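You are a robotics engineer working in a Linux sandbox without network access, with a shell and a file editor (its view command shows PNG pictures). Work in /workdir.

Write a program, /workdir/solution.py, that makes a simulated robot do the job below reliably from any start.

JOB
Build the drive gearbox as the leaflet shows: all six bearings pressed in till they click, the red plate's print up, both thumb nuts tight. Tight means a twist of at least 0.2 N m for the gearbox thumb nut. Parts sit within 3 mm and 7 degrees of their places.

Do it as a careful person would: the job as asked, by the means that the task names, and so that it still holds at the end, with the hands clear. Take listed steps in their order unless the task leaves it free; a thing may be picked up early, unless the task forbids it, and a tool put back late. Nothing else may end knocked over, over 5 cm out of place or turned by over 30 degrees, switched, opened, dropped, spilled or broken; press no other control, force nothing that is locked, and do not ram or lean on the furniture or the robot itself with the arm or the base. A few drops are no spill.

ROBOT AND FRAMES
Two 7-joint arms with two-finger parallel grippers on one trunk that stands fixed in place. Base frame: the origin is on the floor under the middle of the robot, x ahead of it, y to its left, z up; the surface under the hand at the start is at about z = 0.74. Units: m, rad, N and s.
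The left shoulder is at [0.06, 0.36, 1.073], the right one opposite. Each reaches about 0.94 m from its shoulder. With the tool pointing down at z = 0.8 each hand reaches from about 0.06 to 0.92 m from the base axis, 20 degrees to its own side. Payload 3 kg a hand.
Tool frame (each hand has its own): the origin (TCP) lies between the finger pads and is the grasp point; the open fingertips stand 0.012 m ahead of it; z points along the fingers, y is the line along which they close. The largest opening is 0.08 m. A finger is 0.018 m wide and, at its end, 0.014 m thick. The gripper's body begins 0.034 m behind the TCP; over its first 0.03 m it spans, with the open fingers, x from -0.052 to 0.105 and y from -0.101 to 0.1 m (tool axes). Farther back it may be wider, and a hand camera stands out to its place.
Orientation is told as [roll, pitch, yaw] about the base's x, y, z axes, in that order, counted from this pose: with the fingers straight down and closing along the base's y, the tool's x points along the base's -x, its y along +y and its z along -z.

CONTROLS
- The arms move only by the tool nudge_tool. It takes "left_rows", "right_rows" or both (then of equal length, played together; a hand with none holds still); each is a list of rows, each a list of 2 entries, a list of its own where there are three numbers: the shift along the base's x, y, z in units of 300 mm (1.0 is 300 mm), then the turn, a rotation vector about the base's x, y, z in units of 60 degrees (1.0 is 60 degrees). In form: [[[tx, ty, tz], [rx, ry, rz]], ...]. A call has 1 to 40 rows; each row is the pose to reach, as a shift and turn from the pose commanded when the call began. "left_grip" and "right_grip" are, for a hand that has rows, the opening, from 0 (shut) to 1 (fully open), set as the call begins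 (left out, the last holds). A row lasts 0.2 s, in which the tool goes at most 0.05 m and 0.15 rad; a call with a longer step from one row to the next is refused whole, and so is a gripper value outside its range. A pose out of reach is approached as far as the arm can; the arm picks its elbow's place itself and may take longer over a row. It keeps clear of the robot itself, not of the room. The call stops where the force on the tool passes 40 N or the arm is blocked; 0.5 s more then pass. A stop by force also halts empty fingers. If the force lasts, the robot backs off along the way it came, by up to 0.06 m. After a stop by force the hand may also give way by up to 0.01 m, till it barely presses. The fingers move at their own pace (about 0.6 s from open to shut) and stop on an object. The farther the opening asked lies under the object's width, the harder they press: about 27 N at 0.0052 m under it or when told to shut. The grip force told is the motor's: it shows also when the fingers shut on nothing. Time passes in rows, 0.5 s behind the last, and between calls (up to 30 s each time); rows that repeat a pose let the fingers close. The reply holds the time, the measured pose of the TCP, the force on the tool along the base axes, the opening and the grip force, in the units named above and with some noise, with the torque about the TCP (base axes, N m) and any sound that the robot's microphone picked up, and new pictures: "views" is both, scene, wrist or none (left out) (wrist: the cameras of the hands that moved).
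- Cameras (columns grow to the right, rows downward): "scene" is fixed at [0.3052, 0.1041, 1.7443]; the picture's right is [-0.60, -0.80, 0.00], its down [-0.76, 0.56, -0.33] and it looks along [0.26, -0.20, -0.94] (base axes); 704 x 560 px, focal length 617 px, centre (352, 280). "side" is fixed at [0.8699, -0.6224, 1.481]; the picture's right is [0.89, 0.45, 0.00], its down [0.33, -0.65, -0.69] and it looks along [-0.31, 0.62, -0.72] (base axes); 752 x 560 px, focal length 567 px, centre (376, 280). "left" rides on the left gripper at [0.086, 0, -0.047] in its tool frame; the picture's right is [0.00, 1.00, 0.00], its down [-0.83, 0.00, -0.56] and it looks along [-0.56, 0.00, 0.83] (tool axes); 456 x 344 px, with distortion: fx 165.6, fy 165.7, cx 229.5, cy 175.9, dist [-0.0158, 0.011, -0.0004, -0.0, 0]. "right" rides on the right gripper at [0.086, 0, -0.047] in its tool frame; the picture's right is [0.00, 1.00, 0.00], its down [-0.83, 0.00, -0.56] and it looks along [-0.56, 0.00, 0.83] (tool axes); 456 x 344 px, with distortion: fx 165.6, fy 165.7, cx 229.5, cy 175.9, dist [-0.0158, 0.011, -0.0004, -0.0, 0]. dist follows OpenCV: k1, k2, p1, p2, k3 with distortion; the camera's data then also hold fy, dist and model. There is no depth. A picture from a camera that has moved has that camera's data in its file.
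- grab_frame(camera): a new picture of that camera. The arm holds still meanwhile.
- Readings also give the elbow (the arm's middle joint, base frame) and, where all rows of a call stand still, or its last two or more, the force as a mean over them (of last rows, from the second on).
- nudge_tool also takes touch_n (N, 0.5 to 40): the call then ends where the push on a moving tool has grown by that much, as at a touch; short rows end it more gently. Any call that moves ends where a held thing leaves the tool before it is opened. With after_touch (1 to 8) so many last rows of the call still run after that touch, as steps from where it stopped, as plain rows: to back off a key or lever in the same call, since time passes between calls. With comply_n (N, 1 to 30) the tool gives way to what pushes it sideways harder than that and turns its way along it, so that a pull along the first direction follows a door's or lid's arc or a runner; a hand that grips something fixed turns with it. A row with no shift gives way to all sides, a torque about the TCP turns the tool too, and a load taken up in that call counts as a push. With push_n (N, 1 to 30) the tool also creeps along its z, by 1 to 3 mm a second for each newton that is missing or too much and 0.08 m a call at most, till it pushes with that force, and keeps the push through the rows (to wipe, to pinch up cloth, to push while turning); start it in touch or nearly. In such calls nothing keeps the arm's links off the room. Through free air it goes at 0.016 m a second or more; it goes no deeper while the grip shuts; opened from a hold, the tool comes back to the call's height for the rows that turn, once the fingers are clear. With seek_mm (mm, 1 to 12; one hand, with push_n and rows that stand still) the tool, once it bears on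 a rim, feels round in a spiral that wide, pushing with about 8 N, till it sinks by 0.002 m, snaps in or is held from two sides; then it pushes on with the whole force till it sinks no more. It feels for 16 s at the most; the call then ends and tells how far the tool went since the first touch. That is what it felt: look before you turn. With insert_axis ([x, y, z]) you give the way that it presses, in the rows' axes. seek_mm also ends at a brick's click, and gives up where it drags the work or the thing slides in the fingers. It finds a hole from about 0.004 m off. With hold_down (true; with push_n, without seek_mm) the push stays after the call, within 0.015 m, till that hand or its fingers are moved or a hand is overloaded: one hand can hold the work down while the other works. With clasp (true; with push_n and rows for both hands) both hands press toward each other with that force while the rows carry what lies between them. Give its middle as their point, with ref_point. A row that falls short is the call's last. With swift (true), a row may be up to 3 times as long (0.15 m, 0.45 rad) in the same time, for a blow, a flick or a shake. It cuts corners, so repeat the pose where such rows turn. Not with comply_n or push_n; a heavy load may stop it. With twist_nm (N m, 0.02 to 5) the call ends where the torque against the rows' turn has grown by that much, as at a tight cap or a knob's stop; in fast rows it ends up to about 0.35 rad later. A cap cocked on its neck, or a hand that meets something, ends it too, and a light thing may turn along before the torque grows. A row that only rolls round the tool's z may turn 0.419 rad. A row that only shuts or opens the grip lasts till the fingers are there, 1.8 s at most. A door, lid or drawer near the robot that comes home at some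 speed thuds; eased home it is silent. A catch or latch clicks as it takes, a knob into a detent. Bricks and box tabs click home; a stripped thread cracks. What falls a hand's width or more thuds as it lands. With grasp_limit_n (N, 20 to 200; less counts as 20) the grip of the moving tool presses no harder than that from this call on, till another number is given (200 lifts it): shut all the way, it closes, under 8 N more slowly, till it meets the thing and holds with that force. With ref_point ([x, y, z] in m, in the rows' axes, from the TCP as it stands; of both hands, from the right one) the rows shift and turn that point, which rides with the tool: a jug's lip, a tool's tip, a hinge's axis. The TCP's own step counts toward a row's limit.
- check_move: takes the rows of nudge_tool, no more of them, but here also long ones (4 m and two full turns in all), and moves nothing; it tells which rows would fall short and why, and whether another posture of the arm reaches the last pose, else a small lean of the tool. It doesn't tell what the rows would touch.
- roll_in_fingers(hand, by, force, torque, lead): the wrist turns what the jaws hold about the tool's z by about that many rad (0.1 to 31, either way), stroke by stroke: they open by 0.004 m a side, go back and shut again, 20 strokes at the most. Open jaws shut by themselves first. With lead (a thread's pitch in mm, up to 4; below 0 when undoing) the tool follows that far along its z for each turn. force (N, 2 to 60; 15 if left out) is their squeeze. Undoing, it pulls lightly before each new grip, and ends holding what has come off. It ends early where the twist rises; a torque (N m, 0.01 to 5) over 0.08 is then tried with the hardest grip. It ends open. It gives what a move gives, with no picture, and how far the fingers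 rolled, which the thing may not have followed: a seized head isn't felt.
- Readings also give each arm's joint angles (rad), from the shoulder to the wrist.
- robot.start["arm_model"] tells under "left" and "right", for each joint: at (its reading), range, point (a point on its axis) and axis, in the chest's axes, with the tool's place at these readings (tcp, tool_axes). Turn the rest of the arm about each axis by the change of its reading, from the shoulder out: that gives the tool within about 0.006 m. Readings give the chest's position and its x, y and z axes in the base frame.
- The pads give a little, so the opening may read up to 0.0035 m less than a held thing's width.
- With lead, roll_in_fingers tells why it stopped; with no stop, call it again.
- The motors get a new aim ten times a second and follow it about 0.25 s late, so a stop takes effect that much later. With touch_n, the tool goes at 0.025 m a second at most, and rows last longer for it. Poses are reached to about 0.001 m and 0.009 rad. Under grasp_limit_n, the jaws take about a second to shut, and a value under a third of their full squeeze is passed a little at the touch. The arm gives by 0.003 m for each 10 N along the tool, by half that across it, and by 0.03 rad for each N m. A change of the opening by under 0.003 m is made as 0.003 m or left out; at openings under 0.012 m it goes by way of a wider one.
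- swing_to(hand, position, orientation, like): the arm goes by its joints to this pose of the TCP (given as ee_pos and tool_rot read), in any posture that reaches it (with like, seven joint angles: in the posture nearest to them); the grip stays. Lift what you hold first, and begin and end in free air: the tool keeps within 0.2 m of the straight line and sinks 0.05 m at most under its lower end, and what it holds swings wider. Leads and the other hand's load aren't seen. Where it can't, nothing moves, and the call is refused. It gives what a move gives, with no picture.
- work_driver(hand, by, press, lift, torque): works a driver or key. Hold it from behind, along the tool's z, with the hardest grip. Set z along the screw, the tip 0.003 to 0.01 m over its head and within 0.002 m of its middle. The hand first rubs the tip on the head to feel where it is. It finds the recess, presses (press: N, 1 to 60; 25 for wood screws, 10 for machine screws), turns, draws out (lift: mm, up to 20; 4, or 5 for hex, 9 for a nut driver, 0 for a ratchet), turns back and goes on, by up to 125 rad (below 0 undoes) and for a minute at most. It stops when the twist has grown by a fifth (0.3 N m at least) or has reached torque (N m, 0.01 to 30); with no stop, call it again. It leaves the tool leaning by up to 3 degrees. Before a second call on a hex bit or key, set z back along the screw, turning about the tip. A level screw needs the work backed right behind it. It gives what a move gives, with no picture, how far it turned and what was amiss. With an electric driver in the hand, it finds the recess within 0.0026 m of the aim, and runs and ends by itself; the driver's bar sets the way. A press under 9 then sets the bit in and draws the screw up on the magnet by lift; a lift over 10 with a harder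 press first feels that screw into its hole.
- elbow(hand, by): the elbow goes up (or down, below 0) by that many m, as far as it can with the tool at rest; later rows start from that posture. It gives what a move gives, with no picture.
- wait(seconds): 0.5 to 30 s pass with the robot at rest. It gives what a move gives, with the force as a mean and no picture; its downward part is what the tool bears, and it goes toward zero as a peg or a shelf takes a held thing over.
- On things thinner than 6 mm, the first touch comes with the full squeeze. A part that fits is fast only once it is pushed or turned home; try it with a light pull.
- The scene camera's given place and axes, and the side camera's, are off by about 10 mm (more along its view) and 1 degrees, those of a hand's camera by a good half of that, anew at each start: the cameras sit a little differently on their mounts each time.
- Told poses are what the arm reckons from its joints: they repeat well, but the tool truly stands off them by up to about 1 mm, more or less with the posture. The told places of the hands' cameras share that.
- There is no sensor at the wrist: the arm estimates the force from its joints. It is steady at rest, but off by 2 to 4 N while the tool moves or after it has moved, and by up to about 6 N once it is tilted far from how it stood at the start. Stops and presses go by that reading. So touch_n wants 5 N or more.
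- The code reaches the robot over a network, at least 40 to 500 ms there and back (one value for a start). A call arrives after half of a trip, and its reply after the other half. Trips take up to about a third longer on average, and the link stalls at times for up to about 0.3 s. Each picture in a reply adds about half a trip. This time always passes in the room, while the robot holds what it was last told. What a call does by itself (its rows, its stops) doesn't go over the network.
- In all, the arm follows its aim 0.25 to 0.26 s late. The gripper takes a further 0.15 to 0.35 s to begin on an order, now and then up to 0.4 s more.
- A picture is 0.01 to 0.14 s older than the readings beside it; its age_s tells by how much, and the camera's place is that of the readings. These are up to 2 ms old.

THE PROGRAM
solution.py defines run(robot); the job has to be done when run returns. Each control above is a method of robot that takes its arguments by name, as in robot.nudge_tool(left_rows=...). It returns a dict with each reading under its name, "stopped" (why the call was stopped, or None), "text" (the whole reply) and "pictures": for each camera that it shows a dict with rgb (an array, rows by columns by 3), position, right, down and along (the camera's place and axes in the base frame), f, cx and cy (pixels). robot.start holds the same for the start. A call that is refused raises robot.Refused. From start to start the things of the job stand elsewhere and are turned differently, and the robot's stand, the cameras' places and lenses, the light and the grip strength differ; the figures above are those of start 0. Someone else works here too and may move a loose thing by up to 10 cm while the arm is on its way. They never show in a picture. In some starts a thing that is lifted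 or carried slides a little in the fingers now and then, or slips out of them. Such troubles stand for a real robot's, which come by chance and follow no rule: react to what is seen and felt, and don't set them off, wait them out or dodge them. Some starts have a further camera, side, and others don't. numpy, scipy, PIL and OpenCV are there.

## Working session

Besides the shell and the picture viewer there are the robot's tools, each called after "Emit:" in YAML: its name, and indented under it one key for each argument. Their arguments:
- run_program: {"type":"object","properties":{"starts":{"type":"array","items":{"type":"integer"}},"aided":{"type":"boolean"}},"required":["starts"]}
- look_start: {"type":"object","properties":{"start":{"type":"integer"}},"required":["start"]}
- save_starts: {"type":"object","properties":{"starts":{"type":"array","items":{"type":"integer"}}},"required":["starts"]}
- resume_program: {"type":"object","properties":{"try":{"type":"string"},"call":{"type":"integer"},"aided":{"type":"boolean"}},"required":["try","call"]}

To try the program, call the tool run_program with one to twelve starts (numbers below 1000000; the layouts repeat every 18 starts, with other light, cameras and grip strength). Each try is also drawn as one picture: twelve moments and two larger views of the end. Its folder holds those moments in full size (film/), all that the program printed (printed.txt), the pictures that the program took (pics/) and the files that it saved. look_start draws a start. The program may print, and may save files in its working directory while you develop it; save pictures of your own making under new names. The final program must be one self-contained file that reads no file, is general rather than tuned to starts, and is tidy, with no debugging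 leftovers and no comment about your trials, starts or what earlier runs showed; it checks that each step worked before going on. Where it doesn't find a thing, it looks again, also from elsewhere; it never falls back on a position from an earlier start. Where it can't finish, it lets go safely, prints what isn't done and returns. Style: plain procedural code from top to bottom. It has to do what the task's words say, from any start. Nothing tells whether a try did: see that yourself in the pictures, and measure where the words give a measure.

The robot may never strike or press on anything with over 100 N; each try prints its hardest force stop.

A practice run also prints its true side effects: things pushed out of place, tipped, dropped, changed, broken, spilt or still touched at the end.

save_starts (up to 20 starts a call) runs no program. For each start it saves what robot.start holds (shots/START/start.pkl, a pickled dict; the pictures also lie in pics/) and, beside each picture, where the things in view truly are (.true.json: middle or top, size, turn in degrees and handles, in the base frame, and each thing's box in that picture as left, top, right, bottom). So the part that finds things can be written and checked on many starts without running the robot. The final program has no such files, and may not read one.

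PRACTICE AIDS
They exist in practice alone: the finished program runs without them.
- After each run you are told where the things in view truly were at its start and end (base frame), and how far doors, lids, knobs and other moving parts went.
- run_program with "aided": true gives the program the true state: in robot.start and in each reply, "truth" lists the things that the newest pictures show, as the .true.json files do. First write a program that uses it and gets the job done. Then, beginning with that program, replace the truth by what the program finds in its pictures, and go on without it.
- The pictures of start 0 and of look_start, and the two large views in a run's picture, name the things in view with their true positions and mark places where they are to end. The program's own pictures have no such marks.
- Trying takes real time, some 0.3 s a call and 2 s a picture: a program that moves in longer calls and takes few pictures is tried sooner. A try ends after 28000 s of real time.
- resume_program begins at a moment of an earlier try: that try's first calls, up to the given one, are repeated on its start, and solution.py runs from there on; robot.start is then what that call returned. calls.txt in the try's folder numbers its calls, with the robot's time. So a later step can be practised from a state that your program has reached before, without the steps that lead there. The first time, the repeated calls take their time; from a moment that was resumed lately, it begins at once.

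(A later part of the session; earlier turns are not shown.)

View /workdir/v/ends.png

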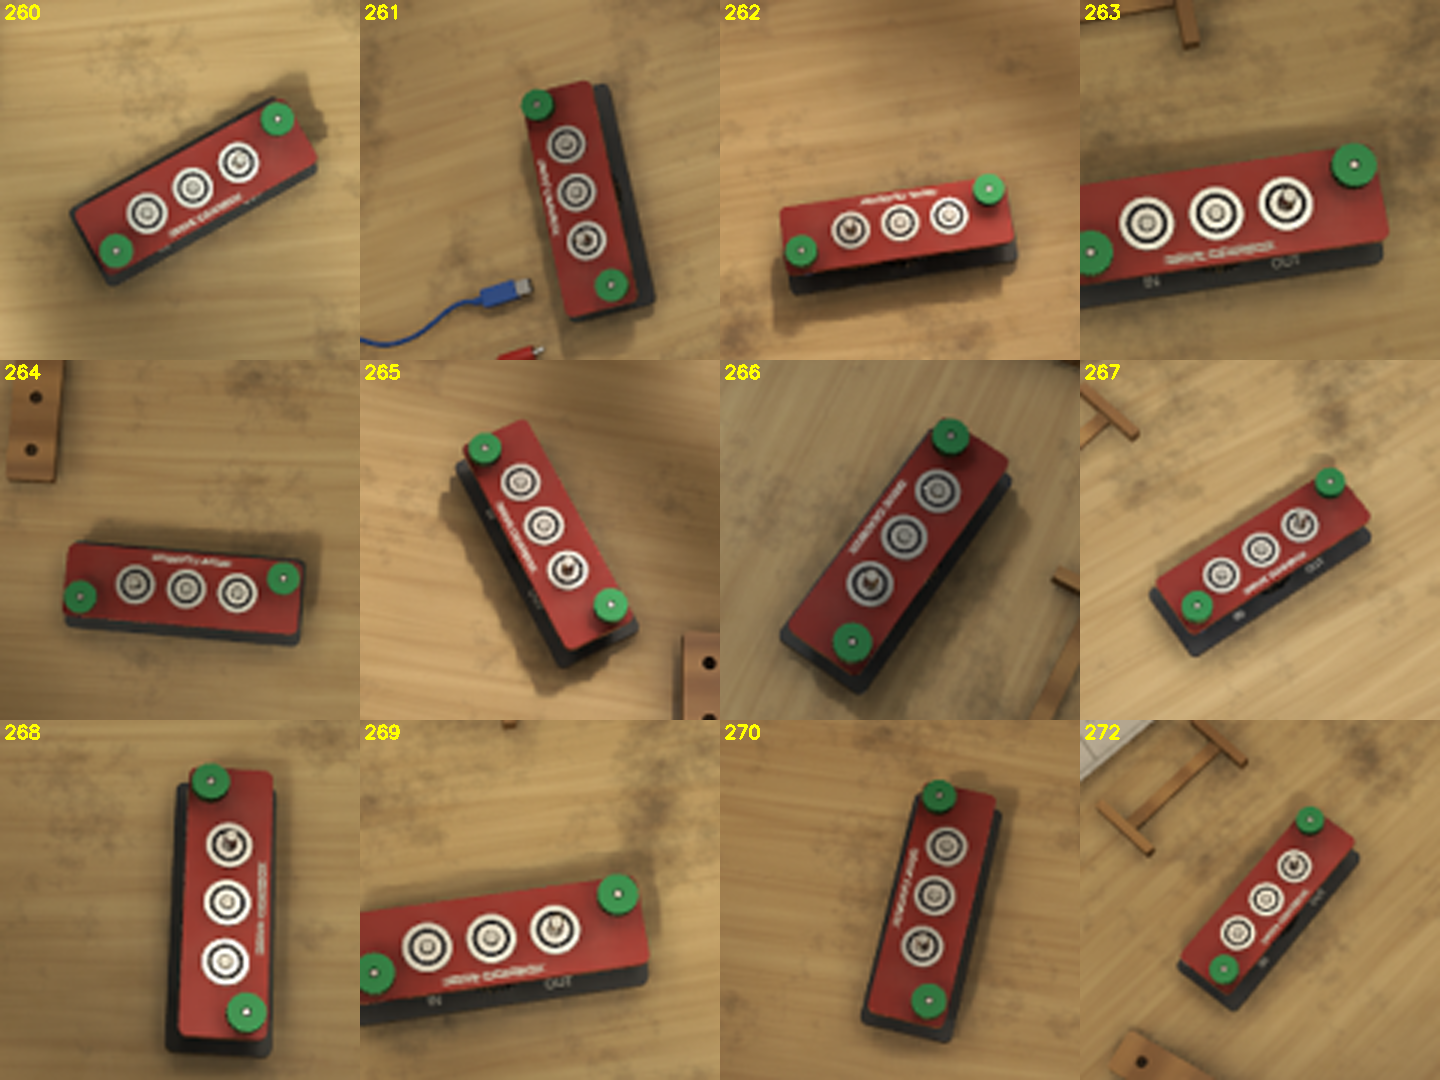

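```bash
cd /workdir && cmp solution.py dev/final_v1.py && echo same && python3 -m py_compile solution.py && wc -l solution.py && grep -nE "open\(|np\.load|pickle|imwrite|truth" solution.py | head
```

```text
same
2011 solution.py
```

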